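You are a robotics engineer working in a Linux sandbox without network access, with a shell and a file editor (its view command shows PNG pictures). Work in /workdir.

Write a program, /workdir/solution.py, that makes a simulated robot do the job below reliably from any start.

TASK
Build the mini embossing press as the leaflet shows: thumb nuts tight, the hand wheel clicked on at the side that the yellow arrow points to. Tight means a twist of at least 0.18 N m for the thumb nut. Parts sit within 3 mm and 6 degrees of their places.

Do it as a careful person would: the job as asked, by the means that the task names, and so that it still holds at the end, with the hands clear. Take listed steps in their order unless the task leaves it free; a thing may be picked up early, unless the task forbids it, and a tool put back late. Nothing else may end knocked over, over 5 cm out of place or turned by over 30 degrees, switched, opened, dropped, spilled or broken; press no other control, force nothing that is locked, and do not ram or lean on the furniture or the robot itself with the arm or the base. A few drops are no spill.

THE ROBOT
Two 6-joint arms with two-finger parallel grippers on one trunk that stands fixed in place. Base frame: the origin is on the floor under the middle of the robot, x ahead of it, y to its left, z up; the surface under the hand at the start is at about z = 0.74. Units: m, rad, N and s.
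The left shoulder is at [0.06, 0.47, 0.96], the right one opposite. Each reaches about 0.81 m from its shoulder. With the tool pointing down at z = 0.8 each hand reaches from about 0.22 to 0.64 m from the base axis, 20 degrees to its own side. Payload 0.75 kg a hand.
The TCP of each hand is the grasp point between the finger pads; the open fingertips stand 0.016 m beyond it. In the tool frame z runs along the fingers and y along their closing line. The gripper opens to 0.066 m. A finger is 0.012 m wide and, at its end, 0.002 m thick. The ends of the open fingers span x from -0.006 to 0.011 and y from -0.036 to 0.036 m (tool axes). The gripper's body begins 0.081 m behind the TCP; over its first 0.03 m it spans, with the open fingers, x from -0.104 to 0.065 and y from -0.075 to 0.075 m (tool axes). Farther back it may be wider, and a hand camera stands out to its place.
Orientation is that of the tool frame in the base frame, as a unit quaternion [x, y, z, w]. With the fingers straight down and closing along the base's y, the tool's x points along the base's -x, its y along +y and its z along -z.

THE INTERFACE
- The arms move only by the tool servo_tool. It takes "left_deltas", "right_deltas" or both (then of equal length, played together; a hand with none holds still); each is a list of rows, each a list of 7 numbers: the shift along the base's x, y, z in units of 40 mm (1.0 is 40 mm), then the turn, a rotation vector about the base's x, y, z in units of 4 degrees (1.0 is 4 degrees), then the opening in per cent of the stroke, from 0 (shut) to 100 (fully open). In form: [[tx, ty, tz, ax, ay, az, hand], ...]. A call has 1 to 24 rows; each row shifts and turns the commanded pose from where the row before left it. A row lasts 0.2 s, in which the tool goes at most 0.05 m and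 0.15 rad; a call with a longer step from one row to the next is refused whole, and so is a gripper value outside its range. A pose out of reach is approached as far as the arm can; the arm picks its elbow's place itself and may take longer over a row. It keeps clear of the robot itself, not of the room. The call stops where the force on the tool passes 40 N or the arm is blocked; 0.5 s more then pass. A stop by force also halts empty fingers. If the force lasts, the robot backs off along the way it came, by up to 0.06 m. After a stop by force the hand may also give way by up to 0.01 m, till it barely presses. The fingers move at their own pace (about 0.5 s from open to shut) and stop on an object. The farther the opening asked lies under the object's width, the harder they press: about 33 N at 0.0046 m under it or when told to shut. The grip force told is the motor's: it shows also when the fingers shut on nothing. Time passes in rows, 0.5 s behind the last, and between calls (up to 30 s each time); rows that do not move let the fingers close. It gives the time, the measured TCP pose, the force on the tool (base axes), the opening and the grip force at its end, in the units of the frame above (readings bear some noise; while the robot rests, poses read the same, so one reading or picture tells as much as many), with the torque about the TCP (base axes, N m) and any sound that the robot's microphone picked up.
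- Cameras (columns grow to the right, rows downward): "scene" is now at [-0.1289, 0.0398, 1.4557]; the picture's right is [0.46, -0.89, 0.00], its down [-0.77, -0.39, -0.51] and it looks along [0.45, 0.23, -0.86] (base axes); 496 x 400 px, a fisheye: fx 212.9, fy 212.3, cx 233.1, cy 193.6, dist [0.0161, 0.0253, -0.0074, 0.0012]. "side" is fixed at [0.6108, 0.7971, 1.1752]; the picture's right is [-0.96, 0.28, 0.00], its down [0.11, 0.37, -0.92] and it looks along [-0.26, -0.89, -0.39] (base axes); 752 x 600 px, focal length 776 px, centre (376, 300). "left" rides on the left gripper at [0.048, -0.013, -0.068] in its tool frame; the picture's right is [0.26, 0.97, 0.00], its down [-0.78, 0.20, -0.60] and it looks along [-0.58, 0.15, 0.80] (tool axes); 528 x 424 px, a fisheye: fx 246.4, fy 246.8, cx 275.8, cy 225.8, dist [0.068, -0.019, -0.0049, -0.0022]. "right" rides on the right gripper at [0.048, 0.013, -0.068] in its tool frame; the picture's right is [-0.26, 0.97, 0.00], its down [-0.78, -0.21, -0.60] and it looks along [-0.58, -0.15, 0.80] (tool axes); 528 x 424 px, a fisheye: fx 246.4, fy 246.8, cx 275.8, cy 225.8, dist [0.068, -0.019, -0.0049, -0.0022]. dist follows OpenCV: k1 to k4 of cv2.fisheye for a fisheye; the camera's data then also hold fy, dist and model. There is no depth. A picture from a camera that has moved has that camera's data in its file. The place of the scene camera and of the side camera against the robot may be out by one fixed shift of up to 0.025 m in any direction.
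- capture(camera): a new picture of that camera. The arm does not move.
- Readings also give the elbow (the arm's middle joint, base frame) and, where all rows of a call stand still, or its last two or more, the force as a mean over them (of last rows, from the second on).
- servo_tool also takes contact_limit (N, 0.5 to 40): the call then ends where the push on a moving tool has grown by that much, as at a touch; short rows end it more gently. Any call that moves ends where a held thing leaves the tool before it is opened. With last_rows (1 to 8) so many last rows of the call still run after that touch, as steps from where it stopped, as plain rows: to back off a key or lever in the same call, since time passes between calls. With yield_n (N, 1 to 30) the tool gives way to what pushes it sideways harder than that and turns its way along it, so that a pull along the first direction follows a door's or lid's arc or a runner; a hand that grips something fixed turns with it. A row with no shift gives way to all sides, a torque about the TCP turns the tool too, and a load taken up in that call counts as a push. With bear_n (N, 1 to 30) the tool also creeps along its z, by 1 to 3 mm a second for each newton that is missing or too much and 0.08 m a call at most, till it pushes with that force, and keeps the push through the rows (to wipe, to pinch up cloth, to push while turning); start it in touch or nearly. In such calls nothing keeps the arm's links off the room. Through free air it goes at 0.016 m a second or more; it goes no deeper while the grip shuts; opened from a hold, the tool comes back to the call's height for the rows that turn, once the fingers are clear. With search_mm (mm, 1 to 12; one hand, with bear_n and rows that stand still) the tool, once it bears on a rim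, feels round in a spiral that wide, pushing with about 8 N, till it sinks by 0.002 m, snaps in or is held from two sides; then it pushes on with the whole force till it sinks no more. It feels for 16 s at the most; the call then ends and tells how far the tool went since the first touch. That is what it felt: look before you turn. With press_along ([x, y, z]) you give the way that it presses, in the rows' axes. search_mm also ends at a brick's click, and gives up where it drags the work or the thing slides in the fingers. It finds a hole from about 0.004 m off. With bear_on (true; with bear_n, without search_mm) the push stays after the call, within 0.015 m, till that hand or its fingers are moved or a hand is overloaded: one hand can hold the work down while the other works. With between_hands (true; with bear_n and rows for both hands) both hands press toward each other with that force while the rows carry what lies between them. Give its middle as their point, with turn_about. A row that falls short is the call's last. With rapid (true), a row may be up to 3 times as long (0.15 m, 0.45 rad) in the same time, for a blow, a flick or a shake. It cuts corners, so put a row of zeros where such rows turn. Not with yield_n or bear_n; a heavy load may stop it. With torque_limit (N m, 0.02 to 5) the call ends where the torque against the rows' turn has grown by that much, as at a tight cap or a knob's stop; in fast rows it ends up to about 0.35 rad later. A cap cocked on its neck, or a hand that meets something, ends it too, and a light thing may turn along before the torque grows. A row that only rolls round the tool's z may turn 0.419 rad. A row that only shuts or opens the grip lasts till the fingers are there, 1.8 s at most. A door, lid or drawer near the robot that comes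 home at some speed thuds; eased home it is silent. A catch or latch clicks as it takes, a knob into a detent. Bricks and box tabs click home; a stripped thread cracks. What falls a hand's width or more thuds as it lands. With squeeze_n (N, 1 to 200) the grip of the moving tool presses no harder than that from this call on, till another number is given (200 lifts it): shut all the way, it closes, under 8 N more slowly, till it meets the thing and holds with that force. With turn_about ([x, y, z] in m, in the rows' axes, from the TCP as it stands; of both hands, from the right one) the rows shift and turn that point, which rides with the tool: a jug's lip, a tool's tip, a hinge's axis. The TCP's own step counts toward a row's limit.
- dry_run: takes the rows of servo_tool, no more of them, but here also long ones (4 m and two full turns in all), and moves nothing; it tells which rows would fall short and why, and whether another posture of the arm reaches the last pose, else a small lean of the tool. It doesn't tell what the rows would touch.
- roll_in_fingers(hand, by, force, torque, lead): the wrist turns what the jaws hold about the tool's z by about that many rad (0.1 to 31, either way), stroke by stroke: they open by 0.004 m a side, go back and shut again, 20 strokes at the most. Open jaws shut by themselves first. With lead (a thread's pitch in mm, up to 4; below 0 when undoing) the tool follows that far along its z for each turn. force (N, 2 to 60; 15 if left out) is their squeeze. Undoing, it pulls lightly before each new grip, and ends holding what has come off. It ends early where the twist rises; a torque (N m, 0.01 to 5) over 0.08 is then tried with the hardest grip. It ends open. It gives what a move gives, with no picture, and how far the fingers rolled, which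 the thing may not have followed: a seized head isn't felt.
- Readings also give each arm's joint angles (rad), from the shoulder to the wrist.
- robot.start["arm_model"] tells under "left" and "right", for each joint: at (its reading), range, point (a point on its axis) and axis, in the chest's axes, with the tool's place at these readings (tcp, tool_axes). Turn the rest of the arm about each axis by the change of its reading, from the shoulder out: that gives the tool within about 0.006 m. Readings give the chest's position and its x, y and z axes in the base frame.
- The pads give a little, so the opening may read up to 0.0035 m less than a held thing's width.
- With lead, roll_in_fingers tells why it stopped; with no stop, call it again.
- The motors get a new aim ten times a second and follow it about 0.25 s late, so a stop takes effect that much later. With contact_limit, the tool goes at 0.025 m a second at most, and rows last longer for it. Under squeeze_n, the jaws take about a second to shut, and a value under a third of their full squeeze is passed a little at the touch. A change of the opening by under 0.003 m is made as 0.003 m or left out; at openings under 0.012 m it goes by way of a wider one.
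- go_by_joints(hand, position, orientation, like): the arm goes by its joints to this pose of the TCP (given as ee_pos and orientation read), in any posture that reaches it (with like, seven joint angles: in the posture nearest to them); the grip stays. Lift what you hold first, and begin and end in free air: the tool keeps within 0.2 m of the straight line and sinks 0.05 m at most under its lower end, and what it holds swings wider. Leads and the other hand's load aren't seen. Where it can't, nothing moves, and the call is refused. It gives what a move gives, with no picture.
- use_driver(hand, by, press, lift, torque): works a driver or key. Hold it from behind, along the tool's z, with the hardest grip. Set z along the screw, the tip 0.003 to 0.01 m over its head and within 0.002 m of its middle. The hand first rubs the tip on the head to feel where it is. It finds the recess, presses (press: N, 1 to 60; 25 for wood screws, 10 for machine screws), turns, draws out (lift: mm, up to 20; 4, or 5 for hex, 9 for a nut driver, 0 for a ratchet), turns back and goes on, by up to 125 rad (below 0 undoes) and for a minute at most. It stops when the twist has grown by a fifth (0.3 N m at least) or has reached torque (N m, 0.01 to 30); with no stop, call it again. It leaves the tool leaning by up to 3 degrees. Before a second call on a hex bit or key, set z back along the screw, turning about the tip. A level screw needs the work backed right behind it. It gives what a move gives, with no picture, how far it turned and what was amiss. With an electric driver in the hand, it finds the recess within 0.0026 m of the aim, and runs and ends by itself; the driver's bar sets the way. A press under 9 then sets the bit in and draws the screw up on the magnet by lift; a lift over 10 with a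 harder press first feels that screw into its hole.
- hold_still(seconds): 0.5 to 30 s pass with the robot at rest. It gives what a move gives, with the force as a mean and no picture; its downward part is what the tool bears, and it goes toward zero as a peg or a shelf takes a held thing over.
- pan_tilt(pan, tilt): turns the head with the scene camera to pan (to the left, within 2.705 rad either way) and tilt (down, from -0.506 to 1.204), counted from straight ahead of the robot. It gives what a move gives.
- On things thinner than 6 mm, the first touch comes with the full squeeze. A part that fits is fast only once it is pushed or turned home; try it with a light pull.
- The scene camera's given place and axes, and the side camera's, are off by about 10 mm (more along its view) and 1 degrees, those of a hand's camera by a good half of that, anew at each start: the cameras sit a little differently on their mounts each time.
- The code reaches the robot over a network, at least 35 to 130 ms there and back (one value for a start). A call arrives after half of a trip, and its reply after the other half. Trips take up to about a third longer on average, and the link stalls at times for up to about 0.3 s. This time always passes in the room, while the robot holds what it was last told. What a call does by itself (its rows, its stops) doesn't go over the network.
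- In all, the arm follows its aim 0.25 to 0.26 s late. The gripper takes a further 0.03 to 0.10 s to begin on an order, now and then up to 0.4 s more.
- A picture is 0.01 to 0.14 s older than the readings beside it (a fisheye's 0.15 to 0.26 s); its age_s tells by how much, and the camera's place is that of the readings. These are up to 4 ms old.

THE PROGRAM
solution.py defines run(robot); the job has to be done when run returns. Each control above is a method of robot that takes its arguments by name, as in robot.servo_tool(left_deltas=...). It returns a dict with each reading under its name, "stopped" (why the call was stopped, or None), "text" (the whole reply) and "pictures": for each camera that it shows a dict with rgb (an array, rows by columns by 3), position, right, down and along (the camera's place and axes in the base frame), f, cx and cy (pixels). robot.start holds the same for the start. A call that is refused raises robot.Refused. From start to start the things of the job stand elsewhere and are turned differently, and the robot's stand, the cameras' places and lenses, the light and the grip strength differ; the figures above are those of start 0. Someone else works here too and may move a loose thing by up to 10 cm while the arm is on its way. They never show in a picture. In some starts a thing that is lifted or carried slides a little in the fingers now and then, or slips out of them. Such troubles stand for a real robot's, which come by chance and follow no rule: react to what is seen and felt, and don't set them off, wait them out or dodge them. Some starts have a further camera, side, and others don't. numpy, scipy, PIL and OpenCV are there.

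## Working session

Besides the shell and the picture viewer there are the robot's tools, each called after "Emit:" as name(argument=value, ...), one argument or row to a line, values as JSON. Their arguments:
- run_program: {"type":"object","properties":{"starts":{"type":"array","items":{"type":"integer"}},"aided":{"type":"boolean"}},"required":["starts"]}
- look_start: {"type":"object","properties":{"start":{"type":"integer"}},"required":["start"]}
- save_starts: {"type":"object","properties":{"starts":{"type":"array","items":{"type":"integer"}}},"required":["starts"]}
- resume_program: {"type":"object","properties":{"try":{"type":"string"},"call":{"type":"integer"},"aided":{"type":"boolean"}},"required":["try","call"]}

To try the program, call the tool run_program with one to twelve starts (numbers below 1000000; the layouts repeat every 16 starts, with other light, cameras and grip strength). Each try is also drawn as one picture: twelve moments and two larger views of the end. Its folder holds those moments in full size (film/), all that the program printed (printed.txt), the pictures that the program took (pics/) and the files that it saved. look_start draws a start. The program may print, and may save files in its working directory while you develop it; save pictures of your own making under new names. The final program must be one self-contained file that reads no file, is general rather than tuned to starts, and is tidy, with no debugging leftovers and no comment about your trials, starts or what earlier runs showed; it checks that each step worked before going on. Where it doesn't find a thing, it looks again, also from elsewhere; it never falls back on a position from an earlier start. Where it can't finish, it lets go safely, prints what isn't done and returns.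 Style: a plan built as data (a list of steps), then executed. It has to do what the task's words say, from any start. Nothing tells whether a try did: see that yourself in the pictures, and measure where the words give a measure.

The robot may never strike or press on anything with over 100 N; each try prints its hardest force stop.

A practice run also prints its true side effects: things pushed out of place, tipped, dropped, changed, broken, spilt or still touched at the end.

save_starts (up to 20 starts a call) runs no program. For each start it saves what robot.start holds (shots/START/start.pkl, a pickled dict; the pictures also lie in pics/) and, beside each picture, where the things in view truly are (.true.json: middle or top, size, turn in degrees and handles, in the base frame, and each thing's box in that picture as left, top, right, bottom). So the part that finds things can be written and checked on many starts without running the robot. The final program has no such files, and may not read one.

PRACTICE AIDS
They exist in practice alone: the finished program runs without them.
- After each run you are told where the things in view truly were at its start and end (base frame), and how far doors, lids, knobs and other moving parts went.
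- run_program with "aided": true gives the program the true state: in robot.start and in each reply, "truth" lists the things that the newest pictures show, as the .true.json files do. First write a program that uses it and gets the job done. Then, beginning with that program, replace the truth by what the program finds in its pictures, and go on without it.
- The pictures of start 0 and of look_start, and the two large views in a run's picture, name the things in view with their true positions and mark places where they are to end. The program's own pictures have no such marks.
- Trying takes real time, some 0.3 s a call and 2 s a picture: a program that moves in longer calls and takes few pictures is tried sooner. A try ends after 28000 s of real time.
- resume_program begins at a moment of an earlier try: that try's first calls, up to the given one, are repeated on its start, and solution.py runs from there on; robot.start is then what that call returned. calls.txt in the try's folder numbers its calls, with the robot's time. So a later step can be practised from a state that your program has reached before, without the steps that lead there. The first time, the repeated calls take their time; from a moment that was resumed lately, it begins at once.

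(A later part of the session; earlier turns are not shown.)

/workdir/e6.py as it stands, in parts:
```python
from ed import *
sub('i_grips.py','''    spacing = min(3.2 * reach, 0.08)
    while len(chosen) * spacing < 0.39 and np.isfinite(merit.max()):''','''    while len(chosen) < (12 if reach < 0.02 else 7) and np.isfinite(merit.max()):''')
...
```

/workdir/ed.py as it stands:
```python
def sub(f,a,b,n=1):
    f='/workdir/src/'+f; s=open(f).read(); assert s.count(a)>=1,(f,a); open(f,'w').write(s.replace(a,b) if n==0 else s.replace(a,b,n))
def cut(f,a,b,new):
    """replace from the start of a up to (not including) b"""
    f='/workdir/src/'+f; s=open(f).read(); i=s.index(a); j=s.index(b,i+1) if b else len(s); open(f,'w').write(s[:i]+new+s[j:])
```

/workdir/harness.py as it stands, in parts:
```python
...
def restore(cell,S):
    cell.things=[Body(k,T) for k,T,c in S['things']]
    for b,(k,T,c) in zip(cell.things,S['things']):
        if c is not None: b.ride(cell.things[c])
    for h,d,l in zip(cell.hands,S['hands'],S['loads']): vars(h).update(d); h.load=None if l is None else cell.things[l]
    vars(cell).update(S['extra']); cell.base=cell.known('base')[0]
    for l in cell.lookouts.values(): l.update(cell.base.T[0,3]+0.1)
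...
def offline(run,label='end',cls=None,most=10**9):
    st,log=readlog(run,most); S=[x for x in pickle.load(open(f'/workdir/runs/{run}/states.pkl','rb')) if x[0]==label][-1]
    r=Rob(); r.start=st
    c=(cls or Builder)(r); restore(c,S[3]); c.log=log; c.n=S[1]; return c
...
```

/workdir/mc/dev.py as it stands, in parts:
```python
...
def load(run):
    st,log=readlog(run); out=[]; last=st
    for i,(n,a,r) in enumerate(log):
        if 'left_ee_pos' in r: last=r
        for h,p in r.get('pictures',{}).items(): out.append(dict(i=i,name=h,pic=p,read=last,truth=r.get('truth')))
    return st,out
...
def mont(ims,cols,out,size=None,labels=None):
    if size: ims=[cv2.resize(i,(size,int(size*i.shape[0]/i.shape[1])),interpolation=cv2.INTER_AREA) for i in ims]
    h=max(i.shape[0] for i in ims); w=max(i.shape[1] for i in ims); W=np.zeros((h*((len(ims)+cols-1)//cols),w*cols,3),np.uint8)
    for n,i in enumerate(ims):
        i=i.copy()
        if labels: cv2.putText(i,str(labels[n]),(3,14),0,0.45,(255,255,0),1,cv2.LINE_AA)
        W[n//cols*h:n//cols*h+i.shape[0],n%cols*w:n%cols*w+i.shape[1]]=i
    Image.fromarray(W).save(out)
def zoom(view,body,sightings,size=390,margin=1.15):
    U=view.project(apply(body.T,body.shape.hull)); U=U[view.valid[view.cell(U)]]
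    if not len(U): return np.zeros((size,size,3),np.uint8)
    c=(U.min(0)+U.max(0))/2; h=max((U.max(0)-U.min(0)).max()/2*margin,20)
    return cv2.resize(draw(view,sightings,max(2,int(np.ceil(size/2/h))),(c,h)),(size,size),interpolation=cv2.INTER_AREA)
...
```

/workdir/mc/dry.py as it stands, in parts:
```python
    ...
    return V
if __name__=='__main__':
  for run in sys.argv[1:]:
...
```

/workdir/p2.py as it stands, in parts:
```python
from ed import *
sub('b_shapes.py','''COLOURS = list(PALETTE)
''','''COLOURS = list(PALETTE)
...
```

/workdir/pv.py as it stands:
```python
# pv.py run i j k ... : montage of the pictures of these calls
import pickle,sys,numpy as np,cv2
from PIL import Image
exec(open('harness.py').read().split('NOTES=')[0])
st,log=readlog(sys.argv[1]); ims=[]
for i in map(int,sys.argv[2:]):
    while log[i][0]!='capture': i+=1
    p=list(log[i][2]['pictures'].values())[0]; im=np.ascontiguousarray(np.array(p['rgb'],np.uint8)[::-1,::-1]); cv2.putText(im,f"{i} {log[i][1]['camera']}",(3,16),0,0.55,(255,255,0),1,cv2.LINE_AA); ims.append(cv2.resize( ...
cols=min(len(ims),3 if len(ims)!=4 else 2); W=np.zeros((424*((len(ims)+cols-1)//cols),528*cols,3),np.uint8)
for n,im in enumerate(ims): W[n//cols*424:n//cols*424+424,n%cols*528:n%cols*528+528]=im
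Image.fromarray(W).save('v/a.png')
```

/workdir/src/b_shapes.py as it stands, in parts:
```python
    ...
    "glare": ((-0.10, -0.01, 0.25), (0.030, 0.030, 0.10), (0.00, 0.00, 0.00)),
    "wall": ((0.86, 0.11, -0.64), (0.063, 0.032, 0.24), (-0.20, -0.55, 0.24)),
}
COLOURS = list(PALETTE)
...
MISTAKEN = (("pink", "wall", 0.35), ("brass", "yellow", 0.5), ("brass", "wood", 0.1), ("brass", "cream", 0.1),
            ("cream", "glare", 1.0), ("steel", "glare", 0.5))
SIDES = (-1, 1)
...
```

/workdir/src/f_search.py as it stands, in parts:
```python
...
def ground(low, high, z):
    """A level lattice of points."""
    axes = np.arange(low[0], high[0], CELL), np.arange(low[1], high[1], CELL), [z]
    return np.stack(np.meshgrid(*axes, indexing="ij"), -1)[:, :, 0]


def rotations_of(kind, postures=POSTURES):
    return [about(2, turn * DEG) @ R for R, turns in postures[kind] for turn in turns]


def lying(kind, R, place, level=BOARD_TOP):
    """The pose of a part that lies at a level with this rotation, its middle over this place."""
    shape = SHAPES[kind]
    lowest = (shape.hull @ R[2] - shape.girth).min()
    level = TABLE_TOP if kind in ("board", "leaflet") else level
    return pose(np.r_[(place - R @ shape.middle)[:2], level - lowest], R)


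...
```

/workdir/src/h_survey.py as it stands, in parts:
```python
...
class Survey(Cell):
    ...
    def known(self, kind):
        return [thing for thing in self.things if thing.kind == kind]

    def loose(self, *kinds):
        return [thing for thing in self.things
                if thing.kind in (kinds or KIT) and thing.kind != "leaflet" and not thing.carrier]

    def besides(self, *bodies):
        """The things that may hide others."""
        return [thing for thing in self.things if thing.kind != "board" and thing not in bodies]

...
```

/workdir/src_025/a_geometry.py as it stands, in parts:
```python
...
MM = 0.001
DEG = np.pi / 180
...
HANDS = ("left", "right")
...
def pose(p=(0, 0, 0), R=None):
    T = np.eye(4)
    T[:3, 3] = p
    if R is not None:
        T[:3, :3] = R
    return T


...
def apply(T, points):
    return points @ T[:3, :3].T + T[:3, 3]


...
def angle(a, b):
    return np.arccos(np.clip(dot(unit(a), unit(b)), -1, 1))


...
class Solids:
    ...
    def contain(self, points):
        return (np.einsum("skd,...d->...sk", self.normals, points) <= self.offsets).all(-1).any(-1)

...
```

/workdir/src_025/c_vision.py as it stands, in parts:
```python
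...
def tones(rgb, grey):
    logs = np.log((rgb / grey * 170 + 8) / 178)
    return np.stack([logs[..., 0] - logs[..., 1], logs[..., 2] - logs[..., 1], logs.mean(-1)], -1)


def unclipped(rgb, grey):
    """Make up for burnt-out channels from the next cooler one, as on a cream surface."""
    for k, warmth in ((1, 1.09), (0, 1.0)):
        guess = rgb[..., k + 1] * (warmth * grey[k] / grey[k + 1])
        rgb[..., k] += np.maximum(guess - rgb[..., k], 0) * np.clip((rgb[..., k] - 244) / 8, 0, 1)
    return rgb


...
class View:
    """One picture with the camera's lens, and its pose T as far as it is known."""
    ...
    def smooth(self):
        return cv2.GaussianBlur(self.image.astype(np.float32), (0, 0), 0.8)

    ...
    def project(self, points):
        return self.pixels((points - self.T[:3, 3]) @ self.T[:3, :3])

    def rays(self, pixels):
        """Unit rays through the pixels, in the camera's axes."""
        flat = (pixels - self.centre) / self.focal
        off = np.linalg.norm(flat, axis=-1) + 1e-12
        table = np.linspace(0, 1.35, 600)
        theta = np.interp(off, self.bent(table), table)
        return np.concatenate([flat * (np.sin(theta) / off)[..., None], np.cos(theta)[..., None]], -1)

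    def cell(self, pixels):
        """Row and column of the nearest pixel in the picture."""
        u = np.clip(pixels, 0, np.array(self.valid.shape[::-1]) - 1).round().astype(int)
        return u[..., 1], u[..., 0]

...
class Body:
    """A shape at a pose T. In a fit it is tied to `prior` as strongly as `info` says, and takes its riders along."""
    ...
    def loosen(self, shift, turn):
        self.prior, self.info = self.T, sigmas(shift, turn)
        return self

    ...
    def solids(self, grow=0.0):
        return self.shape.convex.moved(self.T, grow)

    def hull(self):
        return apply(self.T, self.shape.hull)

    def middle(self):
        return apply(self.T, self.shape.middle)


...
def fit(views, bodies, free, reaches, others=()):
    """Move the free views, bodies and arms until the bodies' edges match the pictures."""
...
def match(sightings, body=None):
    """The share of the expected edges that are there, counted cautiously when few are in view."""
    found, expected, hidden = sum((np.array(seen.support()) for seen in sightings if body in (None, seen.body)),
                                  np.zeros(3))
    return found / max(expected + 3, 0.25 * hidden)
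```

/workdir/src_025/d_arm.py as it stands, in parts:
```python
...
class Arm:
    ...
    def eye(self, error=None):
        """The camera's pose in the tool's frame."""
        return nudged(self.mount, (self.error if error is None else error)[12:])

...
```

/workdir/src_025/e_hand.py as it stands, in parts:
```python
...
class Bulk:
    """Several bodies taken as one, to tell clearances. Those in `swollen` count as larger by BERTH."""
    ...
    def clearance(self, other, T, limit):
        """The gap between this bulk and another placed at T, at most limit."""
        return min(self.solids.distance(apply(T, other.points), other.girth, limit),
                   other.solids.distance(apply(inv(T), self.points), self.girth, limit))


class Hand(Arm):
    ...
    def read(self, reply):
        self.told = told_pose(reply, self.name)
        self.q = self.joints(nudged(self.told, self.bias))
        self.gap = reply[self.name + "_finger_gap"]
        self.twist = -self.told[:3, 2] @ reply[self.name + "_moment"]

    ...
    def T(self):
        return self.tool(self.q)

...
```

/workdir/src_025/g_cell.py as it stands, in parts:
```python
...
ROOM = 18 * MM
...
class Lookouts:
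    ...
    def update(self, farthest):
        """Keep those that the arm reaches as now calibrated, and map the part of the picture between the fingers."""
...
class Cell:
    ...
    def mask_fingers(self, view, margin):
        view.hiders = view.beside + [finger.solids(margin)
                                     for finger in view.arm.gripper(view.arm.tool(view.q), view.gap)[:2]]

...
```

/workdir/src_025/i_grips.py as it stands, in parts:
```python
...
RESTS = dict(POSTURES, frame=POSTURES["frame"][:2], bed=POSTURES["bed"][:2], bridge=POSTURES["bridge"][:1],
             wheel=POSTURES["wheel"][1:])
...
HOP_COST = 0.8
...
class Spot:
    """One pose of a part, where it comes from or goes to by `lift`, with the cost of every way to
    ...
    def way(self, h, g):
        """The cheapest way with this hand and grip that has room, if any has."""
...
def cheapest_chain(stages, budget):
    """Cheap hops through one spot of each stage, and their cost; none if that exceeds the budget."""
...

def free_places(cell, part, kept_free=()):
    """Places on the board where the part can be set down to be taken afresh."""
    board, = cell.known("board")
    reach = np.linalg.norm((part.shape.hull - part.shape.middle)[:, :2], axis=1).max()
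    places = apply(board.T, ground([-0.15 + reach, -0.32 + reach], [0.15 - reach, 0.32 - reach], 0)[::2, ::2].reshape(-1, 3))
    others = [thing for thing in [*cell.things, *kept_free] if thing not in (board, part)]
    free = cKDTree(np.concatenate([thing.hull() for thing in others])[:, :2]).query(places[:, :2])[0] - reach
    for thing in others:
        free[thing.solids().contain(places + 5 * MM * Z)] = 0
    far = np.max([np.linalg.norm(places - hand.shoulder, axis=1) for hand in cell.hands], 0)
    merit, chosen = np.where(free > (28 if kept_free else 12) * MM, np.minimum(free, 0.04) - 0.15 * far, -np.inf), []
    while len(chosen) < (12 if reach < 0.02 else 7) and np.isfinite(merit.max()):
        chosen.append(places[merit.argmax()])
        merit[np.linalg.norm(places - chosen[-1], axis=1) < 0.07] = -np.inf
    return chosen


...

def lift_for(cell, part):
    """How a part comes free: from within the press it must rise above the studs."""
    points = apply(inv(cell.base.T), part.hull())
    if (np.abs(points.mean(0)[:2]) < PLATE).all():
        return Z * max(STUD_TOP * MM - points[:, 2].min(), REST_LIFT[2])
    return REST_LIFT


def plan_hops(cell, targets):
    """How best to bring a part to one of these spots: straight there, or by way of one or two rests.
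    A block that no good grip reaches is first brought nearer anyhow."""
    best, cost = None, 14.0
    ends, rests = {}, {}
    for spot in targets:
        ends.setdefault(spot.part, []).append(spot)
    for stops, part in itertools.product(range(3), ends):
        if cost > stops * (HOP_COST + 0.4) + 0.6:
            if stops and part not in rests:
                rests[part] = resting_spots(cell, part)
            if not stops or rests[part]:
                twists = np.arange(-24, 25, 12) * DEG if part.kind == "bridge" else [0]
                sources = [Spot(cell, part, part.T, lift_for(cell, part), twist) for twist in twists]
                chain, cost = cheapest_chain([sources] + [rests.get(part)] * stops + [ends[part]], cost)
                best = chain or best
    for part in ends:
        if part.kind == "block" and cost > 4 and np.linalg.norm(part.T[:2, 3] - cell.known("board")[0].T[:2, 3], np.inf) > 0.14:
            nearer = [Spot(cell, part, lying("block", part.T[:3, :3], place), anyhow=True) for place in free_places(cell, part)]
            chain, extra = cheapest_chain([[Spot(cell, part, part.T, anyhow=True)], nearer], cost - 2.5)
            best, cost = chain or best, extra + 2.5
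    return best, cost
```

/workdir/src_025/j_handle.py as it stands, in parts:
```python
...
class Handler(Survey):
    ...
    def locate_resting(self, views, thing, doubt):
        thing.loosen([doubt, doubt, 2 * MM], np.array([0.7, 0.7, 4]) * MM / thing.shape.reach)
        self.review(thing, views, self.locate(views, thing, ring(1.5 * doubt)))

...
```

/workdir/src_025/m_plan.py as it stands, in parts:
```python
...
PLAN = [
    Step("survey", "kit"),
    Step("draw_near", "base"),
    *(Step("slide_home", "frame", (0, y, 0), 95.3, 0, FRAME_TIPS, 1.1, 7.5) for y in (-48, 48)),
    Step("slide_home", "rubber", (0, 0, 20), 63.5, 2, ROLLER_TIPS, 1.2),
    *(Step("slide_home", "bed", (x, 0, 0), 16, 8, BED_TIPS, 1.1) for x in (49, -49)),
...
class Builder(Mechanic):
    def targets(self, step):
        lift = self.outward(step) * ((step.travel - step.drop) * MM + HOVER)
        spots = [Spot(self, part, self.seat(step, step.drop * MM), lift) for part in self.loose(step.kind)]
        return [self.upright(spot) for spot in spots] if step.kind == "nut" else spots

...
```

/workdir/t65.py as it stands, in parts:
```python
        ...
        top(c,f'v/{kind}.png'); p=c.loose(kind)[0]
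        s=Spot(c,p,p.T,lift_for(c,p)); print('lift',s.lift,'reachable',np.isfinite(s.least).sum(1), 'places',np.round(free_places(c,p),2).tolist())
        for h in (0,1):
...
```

```bash
cd /workdir; export OMP_NUM_THREADS=1; python pv.py 026_start111 786 788 792 801; python - <<'E'
import pickle, numpy as np
np.set_printoptions(precision=0,suppress=True)
for s in pickle.load(open(f'/workdir/runs/026_start111/states.pkl','rb')):
    if s[0] in (1,11,12,13,14): print(s[0],s[1],[((T[:3,3]*1e3).round().tolist(),T[:3,2].round(2).tolist()) for kk,T,c in s[3]['things'] if kk=='nut' and c is None])
E
```

```text
1 65 [([446.0, -265.0, 757.0], [0.0, 0.02, 1.0]), ([450.0, -331.0, 757.0], [-0.01, 0.05, 1.0]), ([271.0, -153.0, 753.0], [-1.0, -0.02, 0.01]), ([315.0, -102.0, 757.0], [-0.05, 0.1, 0.99])]
11 501 [([446.0, -265.0, 757.0], [0.0, 0.02, 1.0]), ([450.0, -331.0, 757.0], [-0.01, 0.05, 1.0]), ([271.0, -153.0, 753.0], [-1.0, -0.02, 0.01]), ([315.0, -102.0, 757.0], [-0.05, 0.1, 0.99])]
12 606 [([271.0, -154.0, 753.0], [-1.0, -0.02, 0.02]), ([315.0, -103.0, 757.0], [-0.07, 0.14, 0.99]), ([499.0, -223.0, 757.0], [-0.01, -0.02, 1.0])]
13 673 [([271.0, -154.0, 753.0], [-1.0, -0.02, 0.02]), ([499.0, -223.0, 757.0], [-0.01, -0.02, 1.0])]
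14 765 [([271.0, -154.0, 753.0], [-1.0, -0.02, 0.02])]
```

View /workdir/v/a.png

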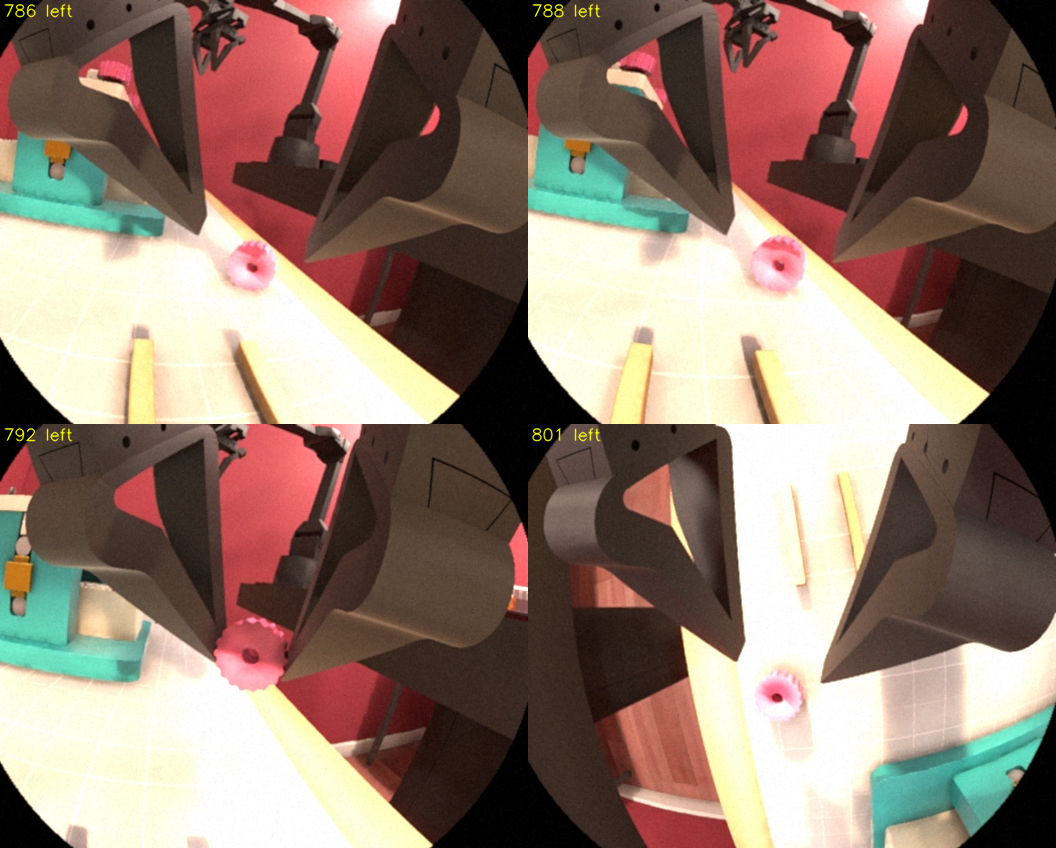

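```bash
cd /workdir; export OMP_NUM_THREADS=1; cat > t96.py <<'E'
from t63 import *
import dev
c=offline('026_start111',14,None,840)
def view(i):
    j=i
    while c.log[j][0]=='capture': j-=1
    for g in c.hands: g.read(c.log[j][2])
    h=c.hands[HANDS.index(c.log[i][1]['camera'])]
    v=View(c.log[i][2]['pictures'][h.name],h); v.gap=h.gap; v.beside=[]; c.mask_fingers(v,MM); return v
for i,(x,y),r in ((786,(251,266),20),(788,(250,265),23),(801,(250,271),19)):
    v=view(i); T=tones(unclipped(v.smooth(),v.arm.grey),v.arm.grey.astype(np.float32))[::-1,::-1]; O=v.odds[::-1,::-1]
    yy,xx=np.mgrid[:424,:528]; m=np.hypot(xx-x,yy-y)<r
    print(i,v.arm.grey,'\n',np.percentile(T[m],[5,25,50,75,95],axis=0).T,dict(zip(COLOURS,O[m].mean(0).round())))
    print(np.c_[T[y,x-r:x+r:4],v.smooth()[::-1,::-1][y,x-r:x+r:4]])
E
python t96.py
```

```text
786 [236.84 206.14 190.02] 
 [[ 0.    0.07  0.26  0.56  0.74]
 [ 0.12  0.14  0.15  0.18  0.22]
 [-0.53 -0.26 -0.06  0.06  0.17]] {'teal': np.float64(0.0), 'cream': np.float64(37.0), 'brass': np.float64(18.0), 'pink': np.float64(157.0), 'black': np.float64(13.0), 'steel': np.float64(38.0), 'yellow': np.float64(0.0), 'wood': np.float64(0.0), 'board': np.float64(2.0), 'glare': np.float64(36.0), 'wall': np.float64(11.0)}
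[[  0.07   0.13   0.06 253.84 204.48 216.6 ]
 [  0.03   0.13   0.08 252.25 212.58 224.46]
 [  0.01   0.13   0.1  253.57 218.38 231.16]
 [  0.05   0.15   0.08 254.98 209.92 225.39]
 [  0.6    0.19  -0.4  223.16 101.79 115.2 ]
 [  0.85   0.19  -0.85 163.83  55.48  63.61]
 [  0.85   0.15  -0.89 159.68  53.86  59.06]
 [  0.65   0.16  -0.34 248.78 107.84 118.51]
 [  0.5    0.18  -0.21 254.14 130.02 144.94]
 [  0.31   0.16  -0.09 252.69 158.77 172.55]]
788 [236.84 206.14 190.02] 
 [[ 0.    0.1   0.27  0.51  0.73]
 [ 0.13  0.14  0.15  0.17  0.21]
 [-0.46 -0.22 -0.06  0.05  0.14]] {'teal': np.float64(0.0), 'cream': np.float64(33.0), 'brass': np.float64(17.0), 'pink': np.float64(161.0), 'black': np.float64(13.0), 'steel': np.float64(37.0), 'yellow': np.float64(0.0), 'wood': np.float64(0.0), 'board': np.float64(0.0), 'glare': np.float64(33.0), 'wall': np.float64(12.0)}
[[  0.04   0.13   0.09 254.64 212.87 224.44]
 [  0.     0.13   0.12 254.77 223.07 235.74]
 [  0.     0.14   0.11 254.95 221.44 235.05]
 [  0.05   0.13   0.08 254.15 210.74 222.22]
 [  0.24   0.16  -0.04 253.29 171.05 185.98]
 [  0.88   0.25  -0.62 208.72  69.95  85.06]
 [  0.93   0.22  -0.87 168.68  51.89  62.15]
 [  0.87   0.18  -0.72 191.01  63.86  72.58]
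 [  0.6    0.17  -0.28 254.48 116.93 129.22]
 [  0.44   0.18  -0.17 253.54 138.03 153.85]
 [  0.31   0.16  -0.08 254.58 160.51 175.02]
 [  0.19   0.14  -0.01 254.51 180.73 193.41]]
801 [236.84 206.14 190.02] 
 [[-0.    0.    0.16  0.47  0.87]
 [-0.08  0.15  0.19  0.27  0.32]
 [-0.74 -0.16  0.02  0.13  0.34]] {'teal': np.float64(0.0), 'cream': np.float64(72.0), 'brass': np.float64(30.0), 'pink': np.float64(138.0), 'black': np.float64(6.0), 'steel': np.float64(22.0), 'yellow': np.float64(0.0), 'wood': np.float64(0.0), 'board': np.float64(3.0), 'glare': np.float64(31.0), 'wall': np.float64(2.0)}
[[  0.01   0.16   0.11 254.93 218.63 237.7 ]
 [  0.18   0.19   0.01 254.18 183.56 206.25]
 [  0.57   0.28  -0.24 248.31 117.98 147.47]
 [  0.82   0.29  -0.5  224.28  80.59 102.56]
 [  1.13   0.28  -1.17 137.41  31.89  41.9 ]
 [  1.11   0.36  -1.08 145.86  35.53  50.64]
 [  0.52   0.29  -0.19 251.74 126.98 158.82]
 [  0.44   0.29  -0.14 253.23 137.93 172.69]
 [  0.25   0.22  -0.02 254.87 171.38 199.2 ]
 [  0.08   0.19   0.07 253.37 201.92 226.07]]
```

```bash
cd /workdir; export OMP_NUM_THREADS=1; cat > t96.py <<'E'
from t63 import *
import dev
c=offline('026_start111',14,None,840)
def view(i):
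    while c.log[i][0]!='capture': i+=1
    j=i
    while c.log[j][0]=='capture': j-=1
    for g in c.hands: g.read(c.log[j][2])
    h=c.hands[HANDS.index(c.log[i][1]['camera'])]
    v=View(c.log[i][2]['pictures'][h.name],h); v.gap=h.gap; v.beside=[]; c.mask_fingers(v,MM); return v
dev.note=print; globals()['note']=print
nut=c.loose('nut')[0]; T0=nut.T; ims=[]
for i in (786,788,801,835):
    v=view(i); nut.T=T0
    if i>800:
        p=v.T[:3,3]; r=v.T[:3,:3]@v.rays(np.array([527-250.,423-271.])) if i==801 else 0; 
        if i==801: P=p+r*(.757-p[2])/r[2]
        nut.T=lying('nut',np.eye(3),P)
    try: c.locate_resting([v],nut,4*MM)
    except Trouble as e: print(e)
    S=fit([v],[nut],[nut],(2,),c.things); ims.append(zoom(v,nut,S,370,1.5))
mont(ims,4,'v/a.png')
E
python t96.py; cat > e7.py <<'E'
from ed import *
sub('b_shapes.py','''    "wall": ((0.86''','''    "blush": ((0.12, 0.18, 0.08), (0.150, 0.040, 0.15), (0.30, -0.70, -0.10)),
    "wall": ((0.86''')
sub('b_shapes.py','''("steel", "glare", 0.5))''','''("steel", "glare", 0.5), ("pink", "blush", 1.0))''')
E
python e7.py; python t96.py
```

```text
  locate nut 0.45 0.06 [0. 0. 0.] [0. 0. 0.] True
the nut is not where it should be
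  locate nut 0.45 0.05 [0. 0. 0.] [0. 0. 0.] True
the nut is not where it should be
  locate nut 0.45 0.08 [0. 0. 0.] [0. 0. 0.] True
the nut is not where it should be
  locate nut 0.45 0.13 [0. 0. 0.] [0. 0. 0.] True
the nut is not where it should be
  locate nut 0.45 0.07 [0. 0. 0.] [0. 0. 0.] True
the nut is not where it should be
  locate nut 0.45 0.05 [0. 0. 0.] [0. 0. 0.] True
the nut is not where it should be
  locate nut 0.66 0.13 [ 0.75 -0.01 -1.43] [-1.61 -2.3   0.04] True
  review nut 0.66 0.62
  locate nut 0.84 0.84 [ 0.59 -0.69  1.15] [-3.21 -0.03 -0.  ] False
```

View /workdir/v/a.png

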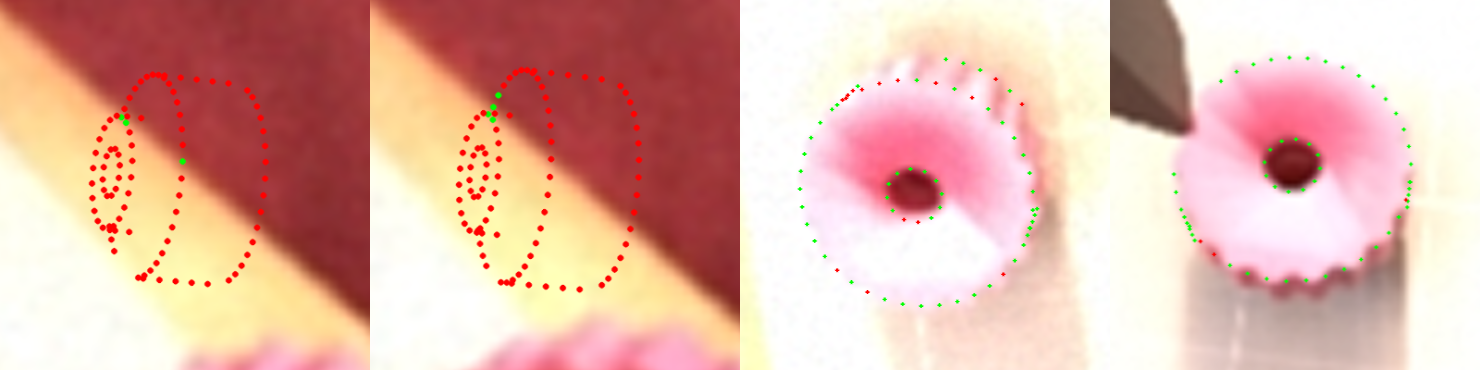

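```bash
cd /workdir; export OMP_NUM_THREADS=1; cat > t97.py <<'E'
# close-ups before each grip, as taken and with other gains
from dev import *
import dev
dev.note=lambda *a:None; globals()['note']=dev.note
out=[]
for run in sys.argv[2:]:
    SS=pickle.load(open(f'runs/{run}/states.pkl','rb')); c=offline(run,1)
    for label,n,t,S in SS:
        if label=='end' or not PLAN[label].travel: continue
        restore(c,S) if label==1 else None
        c.things=[Body(k,T) for k,T,cc in S['things']]; c.base=c.known('base')[0]
        for h,d in zip(c.hands,S['hands']): vars(h).update(d)
        i=n
        while i<len(c.log) and c.log[i][0]!='capture': i+=1
        if i>=len(c.log) or c.log[i-1] is None: continue
        for g in c.hands: g.read(c.log[i-1][2])
        h=c.hands[HANDS.index(c.log[i][1]['camera'])]; pic=c.log[i][2]['pictures'][h.name]
        part=min(c.known(PLAN[label].kind),key=lambda b:np.linalg.norm(b.middle()-h.T[:3,3]))
        if np.linalg.norm(part.middle()-h.T[:3,3])>.11: continue
        T0=part.T; row=[]; rgb=np.array(pic['rgb'],np.float32)
        for gain in (1,1.3,1.6):
            v=View(dict(pic,rgb=np.clip(rgb*gain,0,255)),h); v.gap=h.gap; v.beside=[]; c.mask_fingers(v,MM); part.T=T0
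            part.loosen([.004,.004,.002],np.array([0.7,0.7,4])*MM/part.shape.reach)
            q=match(fit([v],[part],[part],(14,9,5,3,2),c.things))
            if gain==1: T1=part.T
            row+=[q,np.linalg.norm(part.middle()-Body(part.kind,T1).middle())*1e3]
        P=apply(pose(part.middle()*[1,1,0]+Z*.749),np.array([[.04,0,0],[-.04,0,0],[0,.04,0],[0,-.04,0]])); 
        out.append((run,i,part.kind,row,np.percentile(rgb[v.cell(v.project(P))][:,1],75)))
pickle.dump(out,open(f'v/gain{sys.argv[1]}.pkl','wb'))
E
cat > t98.py <<'E'
import pickle,numpy as np
np.set_printoptions(precision=2,suppress=True,linewidth=200)
O=sum((pickle.load(open(f'v/gain{k}.pkl','rb')) for k in 'ab'),[])
for kind in dict.fromkeys(o[2] for o in O):
    R=np.array([o[3] for o in O if o[2]==kind and o[3][0]>.3]); G=[o[4] for o in O if o[2]==kind]
    print(kind.ljust(7),len(R),*[f'q{np.percentile(R[:,k],[0,10,50])} d{np.percentile(R[:,k+1],[50,90,100]) if k else ""}' for k in (0,2,4)],np.percentile(G,[50,90,100]))
E
(python t97.py a $(ls runs | grep -E '^025_') &  python t97.py b $(ls runs | grep -E '^026_'); wait) 2>&1 | tail -5; python t98.py
```

```text
Traceback (most recent call last):
  File "/workdir/t97.py", line 18, in <module>
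    part=min(c.known(PLAN[label].kind),key=lambda b:np.linalg.norm(b.middle()-h.T[:3,3]))
ValueError: min() iterable argument is emptyTraceback (most recent call last):
  File "/workdir/t98.py", line 3, in <module>
    O=sum((pickle.load(open(f'v/gain{k}.pkl','rb')) for k in 'ab'),[])
  File "/workdir/t98.py", line 3, in <genexpr>
    O=sum((pickle.load(open(f'v/gain{k}.pkl','rb')) for k in 'ab'),[])
                       ~~~~^^^^^^^^^^^^^^^^^^^^^^^
FileNotFoundError: [Errno 2] No such file or directory: 'v/gaina.pkl'
```

```bash
cd /workdir; export OMP_NUM_THREADS=1; sed -i 's/if i>=len(c.log) or/if not c.known(PLAN[label].kind) or i>=len(c.log) or/' t97.py; time python t97.py a $(ls runs | grep -E '^025_'); python t98.py
```

```text
frame   48 q[0.81 0.88 0.93] d q[0.81 0.87 0.92] d[0.07 0.24 0.49] q[0.8  0.85 0.9 ] d[0.34 1.13 1.99] [152.5  177.23 194.75]
rubber  24 q[0.72 0.79 0.86] d q[0.69 0.74 0.83] d[0.07 0.12 0.18] q[0.64 0.69 0.8 ] d[0.26 0.59 0.85] [196.25 213.82 232.5 ]
bed     45 q[0.81 0.86 0.95] d q[0.44 0.7  0.91] d[0.39 1.52 4.51] q[0.21 0.45 0.74] d[0.87 2.05 3.4 ] [196.62 252.88 255.  ]
block   44 q[0.7  0.74 0.84] d q[0.69 0.72 0.81] d[0.3  1.78 3.8 ] q[0.66 0.71 0.79] d[0.66 3.35 4.8 ] [180.75 217.75 255.  ]
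steel   22 q[0.67 0.79 0.85] d q[0.68 0.78 0.84] d[0.04 0.19 0.33] q[0.6  0.71 0.83] d[0.2  1.12 2.33] [179.5 243.1 255. ]
bridge  22 q[0.65 0.83 0.88] d q[0.62 0.75 0.85] d[0.36 0.78 1.33] q[0.38 0.5  0.67] d[0.71 1.32 2.19] [238.12 253.12 255.  ]
nut     87 q[0.74 0.85 0.88] d q[0.59 0.76 0.84] d[1.66 3.05 4.55] q[0.28 0.6  0.81] d[1.75 3.94 7.03] [169.12 200.78 238.75]
wheel   22 q[0.77 0.8  0.83] d q[0.76 0.78 0.81] d[0.3  0.69 1.06] q[0.74 0.75 0.8 ] d[0.63 1.44 2.2 ] [170.25 184.72 195.25]
real	0m48.476s
user	0m46.611s
sys	0m0.640s
```

```bash
cd /workdir; export OMP_NUM_THREADS=1; cat > t99.py <<'E'
from dry import *
dev.note=lambda *a:None; globals()['note']=dev.note
def report(c,step,part=None):
    t=time.time(); h,cost=plan_hops(c,c.targets(step))
    print('  plan','NOWAY' if not h else [x.hand.name[0]+str(round(angle(x.target.T[:3,:3]@x.leave[:3,2],-Z)/DEG)) for x in h],round(cost,1),round(time.time()-t))
    for part in c.loose(step.kind):
        s=Spot(c,part,part.T); n0=np.isfinite(s.least).sum(1)
        ways=[s.way(hh,g) for hh,g in zip(*np.nonzero(np.isfinite(s.least)))]
        ok=[w for w in ways if np.isfinite(s.cost[w])]
        print('  ',part.kind,np.round(part.middle()*1e3),'up',part.T[:3,2],'x',part.T[:3,0],'reachable',n0,'with room',len(ok),[(w[0],int(w[2]//120),round(s.cost[w],1)) for w in sorted(ok,key=lambda w:s.cost[w])[:6]],[round(np.linalg.norm((part.middle()-h.shoulder)[:2]),3) for h in c.hands],'rests',len(free_places(c,part)))
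if __name__=='__main__':
    c=offline('026_start101',6,Dry,0); report(c,PLAN[6])
    for f in sorted(glob.glob('v/noway_*')):
        run,n,S=pickle.load(open(f,'rb')); c=offline(run,1,Dry,0); restore(c,S); print(f); report(c,PLAN[n])
E
python t99.py
```

```text
  plan NOWAY 14.0 4
   bed [ 629. -215.  767.] up [-0.01  0.01  1.  ] x [-0.42  0.91 -0.01] reachable [ 0 30] with room 30 [(np.int64(1), 3, np.float64(0.7)), (np.int64(1), 3, np.float64(0.7)), (np.int64(1), 3, np.float64(0.7)), (np.int64(1), 3, np.float64(0.7)), (np.int64(1), 3, np.float64(0.7)), (np.int64(1), 3, np.float64(0.7))] [np.float64(0.891), np.float64(0.623)] rests 7
v/noway_024_start68_8_1.pkl
  plan NOWAY 14.0 0
   block [654. -23. 751.] up [-0.97  0.24 -0.05] x [ 0.06  0.05 -1.  ] reachable [0 0] with room 0 [] [np.float64(0.772), np.float64(0.744)] rests 12
v/noway_024_start68_8_2.pkl
  plan NOWAY 14.0 0
   block [685.  56. 751.] up [-1.    0.03 -0.05] x [ 0.05  0.06 -1.  ] reachable [0 0] with room 0 [] [np.float64(0.749), np.float64(0.817)] rests 12
v/noway_024_start71_10_0.pkl
  plan NOWAY 14.0 0
   bridge [655. -66. 764.] up [0.59 0.13 0.79] x [-0.77 -0.17  0.61] reachable [0 8] with room 0 [] [np.float64(0.801), np.float64(0.719)] rests 2
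v/noway_024_start71_10_1.pkl
  plan NOWAY 14.0 0
   bridge [ 658. -119.  764.] up [0.6  0.13 0.79] x [-0.77 -0.17  0.61] reachable [ 0 16] with room 6 [(np.int64(1), 1, np.float64(0.9)), (np.int64(1), 1, np.float64(0.9)), (np.int64(1), 1, np.float64(1.3)), (np.int64(1), 1, np.float64(1.3)), (np.int64(1), 1, np.float64(5.5)), (np.int64(1), 1, np.float64(5.5))] [np.float64(0.84), np.float64(0.693)] rests 2
v/noway_024_start71_10_2.pkl
  plan NOWAY 14.0 0
   bridge [ 656. -116.  764.] up [ 0.61 -0.    0.79] x [-0.79  0.    0.61] reachable [ 0 14] with room 2 [(np.int64(1), 1, np.float64(5.8)), (np.int64(1), 1, np.float64(5.8))] [np.float64(0.836), np.float64(0.694)] rests 2
v/noway_024_start72_4_0.pkl
  plan NOWAY 14.0 37
   rubber [221. 134. 756.] up [-0.   -0.01  1.  ] x [ 1.   -0.04 -0.  ] reachable [216 170] with room 0 [] [np.float64(0.372), np.float64(0.625)] rests 2
```

```bash
cd /workdir; export OMP_NUM_THREADS=1; cat > t100.py <<'E'
from t99 import *
c=offline('026_start101',6,Dry,0); step=PLAN[6]; part=c.loose('bed')[0]
print([(t.kind,np.round(t.middle()[:2]*1e3)) for t in c.things if not t.carrier])
src=Spot(c,part,part.T); G=np.nonzero(np.isfinite(src.least[1]))[0]; print(G//120,G%120)
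tg=c.targets(step)[0]
for h in (0,1):
    ok=[(int(g),round(float(tg.cost[tg.way(h,g)]),1)) for g in np.nonzero(np.isfinite(tg.least[h]))[0]]; print('target',h,len(ok),[(g//120,g%120,x) for g,x in ok if x<99][:40])
for place in free_places(c,part):
    R=[]
    for rot_ in rotations_of('bed',RESTS):
        s=Spot(c,part,lying('bed',rot_,place)); n=np.isfinite(s.least[1,G]).sum(); R.append((int(n),sum(bool(np.isfinite(s.cost[s.way(1,g)])) for g in G)))
    print(np.round(place*1e3),R)
E
python t100.py
```

```text
[('board', array([505.,  85.])), ('base', array([442., 118.])), ('leaflet', array([800.,  64.])), ('bridge', array([591., -75.])), ('bed', array([ 629., -215.])), ('wheel', array([ 482., -185.])), ('nut', array([524., 377.])), ('nut', array([498., -25.])), ('nut', array([ 485., -133.])), ('nut', array([479., 240.])), ('block', array([459., 346.])), ('block', array([478.,  34.])), ('steel', array([ 405., -112.]))]
[3 3 3 3 3 3 3 3 3 3 4 4 4 4 4 4 4 4 4 5 5 5 5 5 5 5 5 5 5 5] [32 33 34 35 36 84 85 86 87 88 33 34 35 36 84 85 86 87 88 33 34 35 36 37 84 85 86 87 88 89]
target 0 254 [(0, 21, 0.6), (0, 22, 0.5), (0, 23, 0.4), (0, 24, 0.4), (0, 25, 0.3), (0, 26, 0.3), (0, 27, 0.3), (0, 28, 0.5), (0, 33, 0.5), (0, 34, 0.2), (0, 35, 0.3), (0, 36, 0.4), (0, 37, 0.4), (0, 38, 0.5), (0, 39, 0.6), (0, 81, 0.6), (0, 82, 0.5), (0, 83, 0.4), (0, 84, 0.4), (0, 85, 0.3), (0, 86, 0.2), (0, 87, 0.5), (0, 92, 0.5), (0, 93, 0.3), (0, 94, 0.3), (0, 95, 0.3), (0, 96, 0.4), (0, 97, 0.4), (0, 98, 0.5), (0, 99, 0.6), (1, 20, 6.1), (1, 21, 4.2), (1, 22, 4.2), (1, 23, 5.1), (1, 30, 4.6), (1, 31, 0.2), (1, 32, 0.1), (1, 33, 0.1), (1, 34, 0.2), (1, 35, 0.2)]
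target 1 72 []
[607.  65. 749.] [(0, 0), (0, 0), (0, 0), (0, 0), (0, 0), (0, 0), (0, 0), (0, 0), (0, 0), (0, 0), (0, 0), (0, 0), (0, 0), (0, 0), (0, 0)]
[606. 137. 749.] [(0, 0), (0, 0), (0, 0), (0, 0), (0, 0), (0, 0), (0, 0), (0, 0), (0, 0), (0, 0), (0, 0), (0, 0), (0, 0), (0, 0), (0, 0)]
[598. 209. 749.] [(0, 0), (0, 0), (0, 0), (0, 0), (0, 0), (0, 0), (0, 0), (0, 0), (0, 0), (0, 0), (0, 0), (0, 0), (0, 0), (0, 0), (0, 0)]
[565. 273. 749.] [(0, 0), (0, 0), (0, 0), (0, 0), (0, 0), (0, 0), (0, 0), (0, 0), (0, 0), (0, 0), (0, 0), (0, 0), (0, 0), (0, 0), (0, 0)]
[ 577. -199.  749.] [(30, 30), (30, 30), (30, 30), (30, 30), (30, 30), (29, 29), (30, 30), (30, 30), (30, 30), (2, 2), (0, 0), (0, 0), (0, 0), (0, 0), (0, 0)]
[613. 329. 749.] [(0, 0), (0, 0), (0, 0), (0, 0), (0, 0), (0, 0), (0, 0), (0, 0), (0, 0), (0, 0), (0, 0), (0, 0), (0, 0), (0, 0), (0, 0)]
[397. 360. 749.] [(0, 0), (0, 0), (0, 0), (0, 0), (0, 0), (0, 0), (0, 0), (0, 0), (0, 0), (0, 0), (0, 0), (0, 0), (0, 0), (0, 0), (0, 0)]
```

```bash
cd /workdir; export OMP_NUM_THREADS=1; cp -r src src_026b; cat > e7.py <<'E'
from ed import *
cut('i_grips.py','def free_places','def lift_for','''def free_places(cell, part, kept_free=(), cramped=False):
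    """Places on the board where the part can be set down to be taken afresh.
    With `cramped` they are closer together, and it counts for more that both hands reach them."""
    board, = cell.known("board")
    reach = np.linalg.norm((part.shape.hull - part.shape.middle)[:, :2], axis=1).max()
    places = apply(board.T, ground([-0.15 + reach, -0.32 + reach], [0.15 - reach, 0.32 - reach], 0)[::2, ::2].reshape(-1, 3))
    others = [thing for thing in [*cell.things, *kept_free] if thing not in (board, part)]
    free = cKDTree(np.concatenate([thing.hull() for thing in others])[:, :2]).query(places[:, :2])[0] - reach
    for thing in others:
        free[thing.solids().contain(places + 5 * MM * Z)] = -reach
    far = np.max([np.linalg.norm(places - hand.shoulder, axis=1) for hand in cell.hands], 0)
    least, weight, spacing, count = (-0.2 * reach, 0.5, 0.04, 14) if cramped else (12 * MM, 0.15, 0.07, 12 if reach < 0.02 else 7)
    merit, chosen = np.where(free > (28 * MM if kept_free else least), np.minimum(free, 0.04) - weight * far, -np.inf), []
    while len(chosen) < count and np.isfinite(merit.max()):
        chosen.append(places[merit.argmax()])
        merit[np.linalg.norm(places - chosen[-1], axis=1) < spacing] = -np.inf
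    return chosen


def resting_spots(cell, part, kept_free=(), cramped=False):
    others = Bulk(cell.besides(part))
    poses = [lying(part.kind, R, place)
             for place in free_places(cell, part, kept_free, cramped) for R in rotations_of(part.kind, RESTS)]
    return [Spot(cell, part, T) for T in poses if others.clearance(Bulk([Body(part.kind, T)]), np.eye(4), ROOM) > 7 * MM]


''')
cut('i_grips.py','def plan_hops','    for part in ends:\n        if part.kind == "block"','''def plan_hops(cell, targets):
    """How best to bring a part to one of these spots: straight there, or by way of one or two rests,
    cramped ones if need be. A block that no good grip reaches is first brought nearer anyhow."""
    best, cost = None, 14.0
    ends, rests = {}, functools.lru_cache(None)(lambda part, cramped: resting_spots(cell, part, (), cramped))
    for spot in targets:
        ends.setdefault(spot.part, []).append(spot)
    for (stops, cramped), part in itertools.product(((0, False), (1, False), (2, False), (1, True), (2, True)), ends):
        if cost > stops * (HOP_COST + 0.4) + 0.6 + 5 * cramped:
            stages = [rests(part, False) + (rests(part, True) if cramped else []) for _ in range(stops)]
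            if all(stages):
                twists = np.arange(-24, 25, 12) * DEG if part.kind == "bridge" else [0]
                sources = [Spot(cell, part, part.T, lift_for(cell, part), twist) for twist in twists]
                chain, cost = cheapest_chain([sources, *stages, ends[part]], cost)
                best = chain or best
''')
E
python e7.py; /usr/bin/time -v python t99.py 2>&1 | grep -E "plan|noway|Maxim" 
```

```text
(no output)
```

```bash
cd /workdir; export OMP_NUM_THREADS=1; echo "    print('mem',resource.getrusage(0).ru_maxrss//1024)" >> t99.py; python t99.py 2>&1 | cut -c1-150
```

```text
  plan ['r30', 'l18'] 2.5 8
   bed [ 629. -215.  767.] up [-0.01  0.01  1.  ] x [-0.42  0.91 -0.01] reachable [ 0 30] with room 30 [(np.int64(1), 3, np.float64(0.7)), (np.int64(1
v/noway_024_start68_8_1.pkl
  plan NOWAY 14.0 1
   block [654. -23. 751.] up [-0.97  0.24 -0.05] x [ 0.06  0.05 -1.  ] reachable [0 0] with room 0 [] [np.float64(0.772), np.float64(0.744)] rests 12
v/noway_024_start68_8_2.pkl
  plan NOWAY 14.0 1
   block [685.  56. 751.] up [-1.    0.03 -0.05] x [ 0.05  0.06 -1.  ] reachable [0 0] with room 0 [] [np.float64(0.749), np.float64(0.817)] rests 12
v/noway_024_start71_10_0.pkl
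  plan NOWAY 14.0 0
   bridge [655. -66. 764.] up [0.59 0.13 0.79] x [-0.77 -0.17  0.61] reachable [0 8] with room 0 [] [np.float64(0.801), np.float64(0.719)] rests 2
v/noway_024_start71_10_1.pkl
  plan ['r72', 'r12'] 8.6 2
   bridge [ 658. -119.  764.] up [0.6  0.13 0.79] x [-0.77 -0.17  0.61] reachable [ 0 16] with room 6 [(np.int64(1), 1, np.float64(0.9)), (np.int64(1)
v/noway_024_start71_10_2.pkl
  plan NOWAY 14.0 1
   bridge [ 656. -116.  764.] up [ 0.61 -0.    0.79] x [-0.79  0.    0.61] reachable [ 0 14] with room 2 [(np.int64(1), 1, np.float64(5.8)), (np.int64
v/noway_024_start72_4_0.pkl
  plan NOWAY 14.0 65
   rubber [221. 134. 756.] up [-0.   -0.01  1.  ] x [ 1.   -0.04 -0.  ] reachable [216 170] with room 0 [] [np.float64(0.372), np.float64(0.625)] rest
mem 435
```

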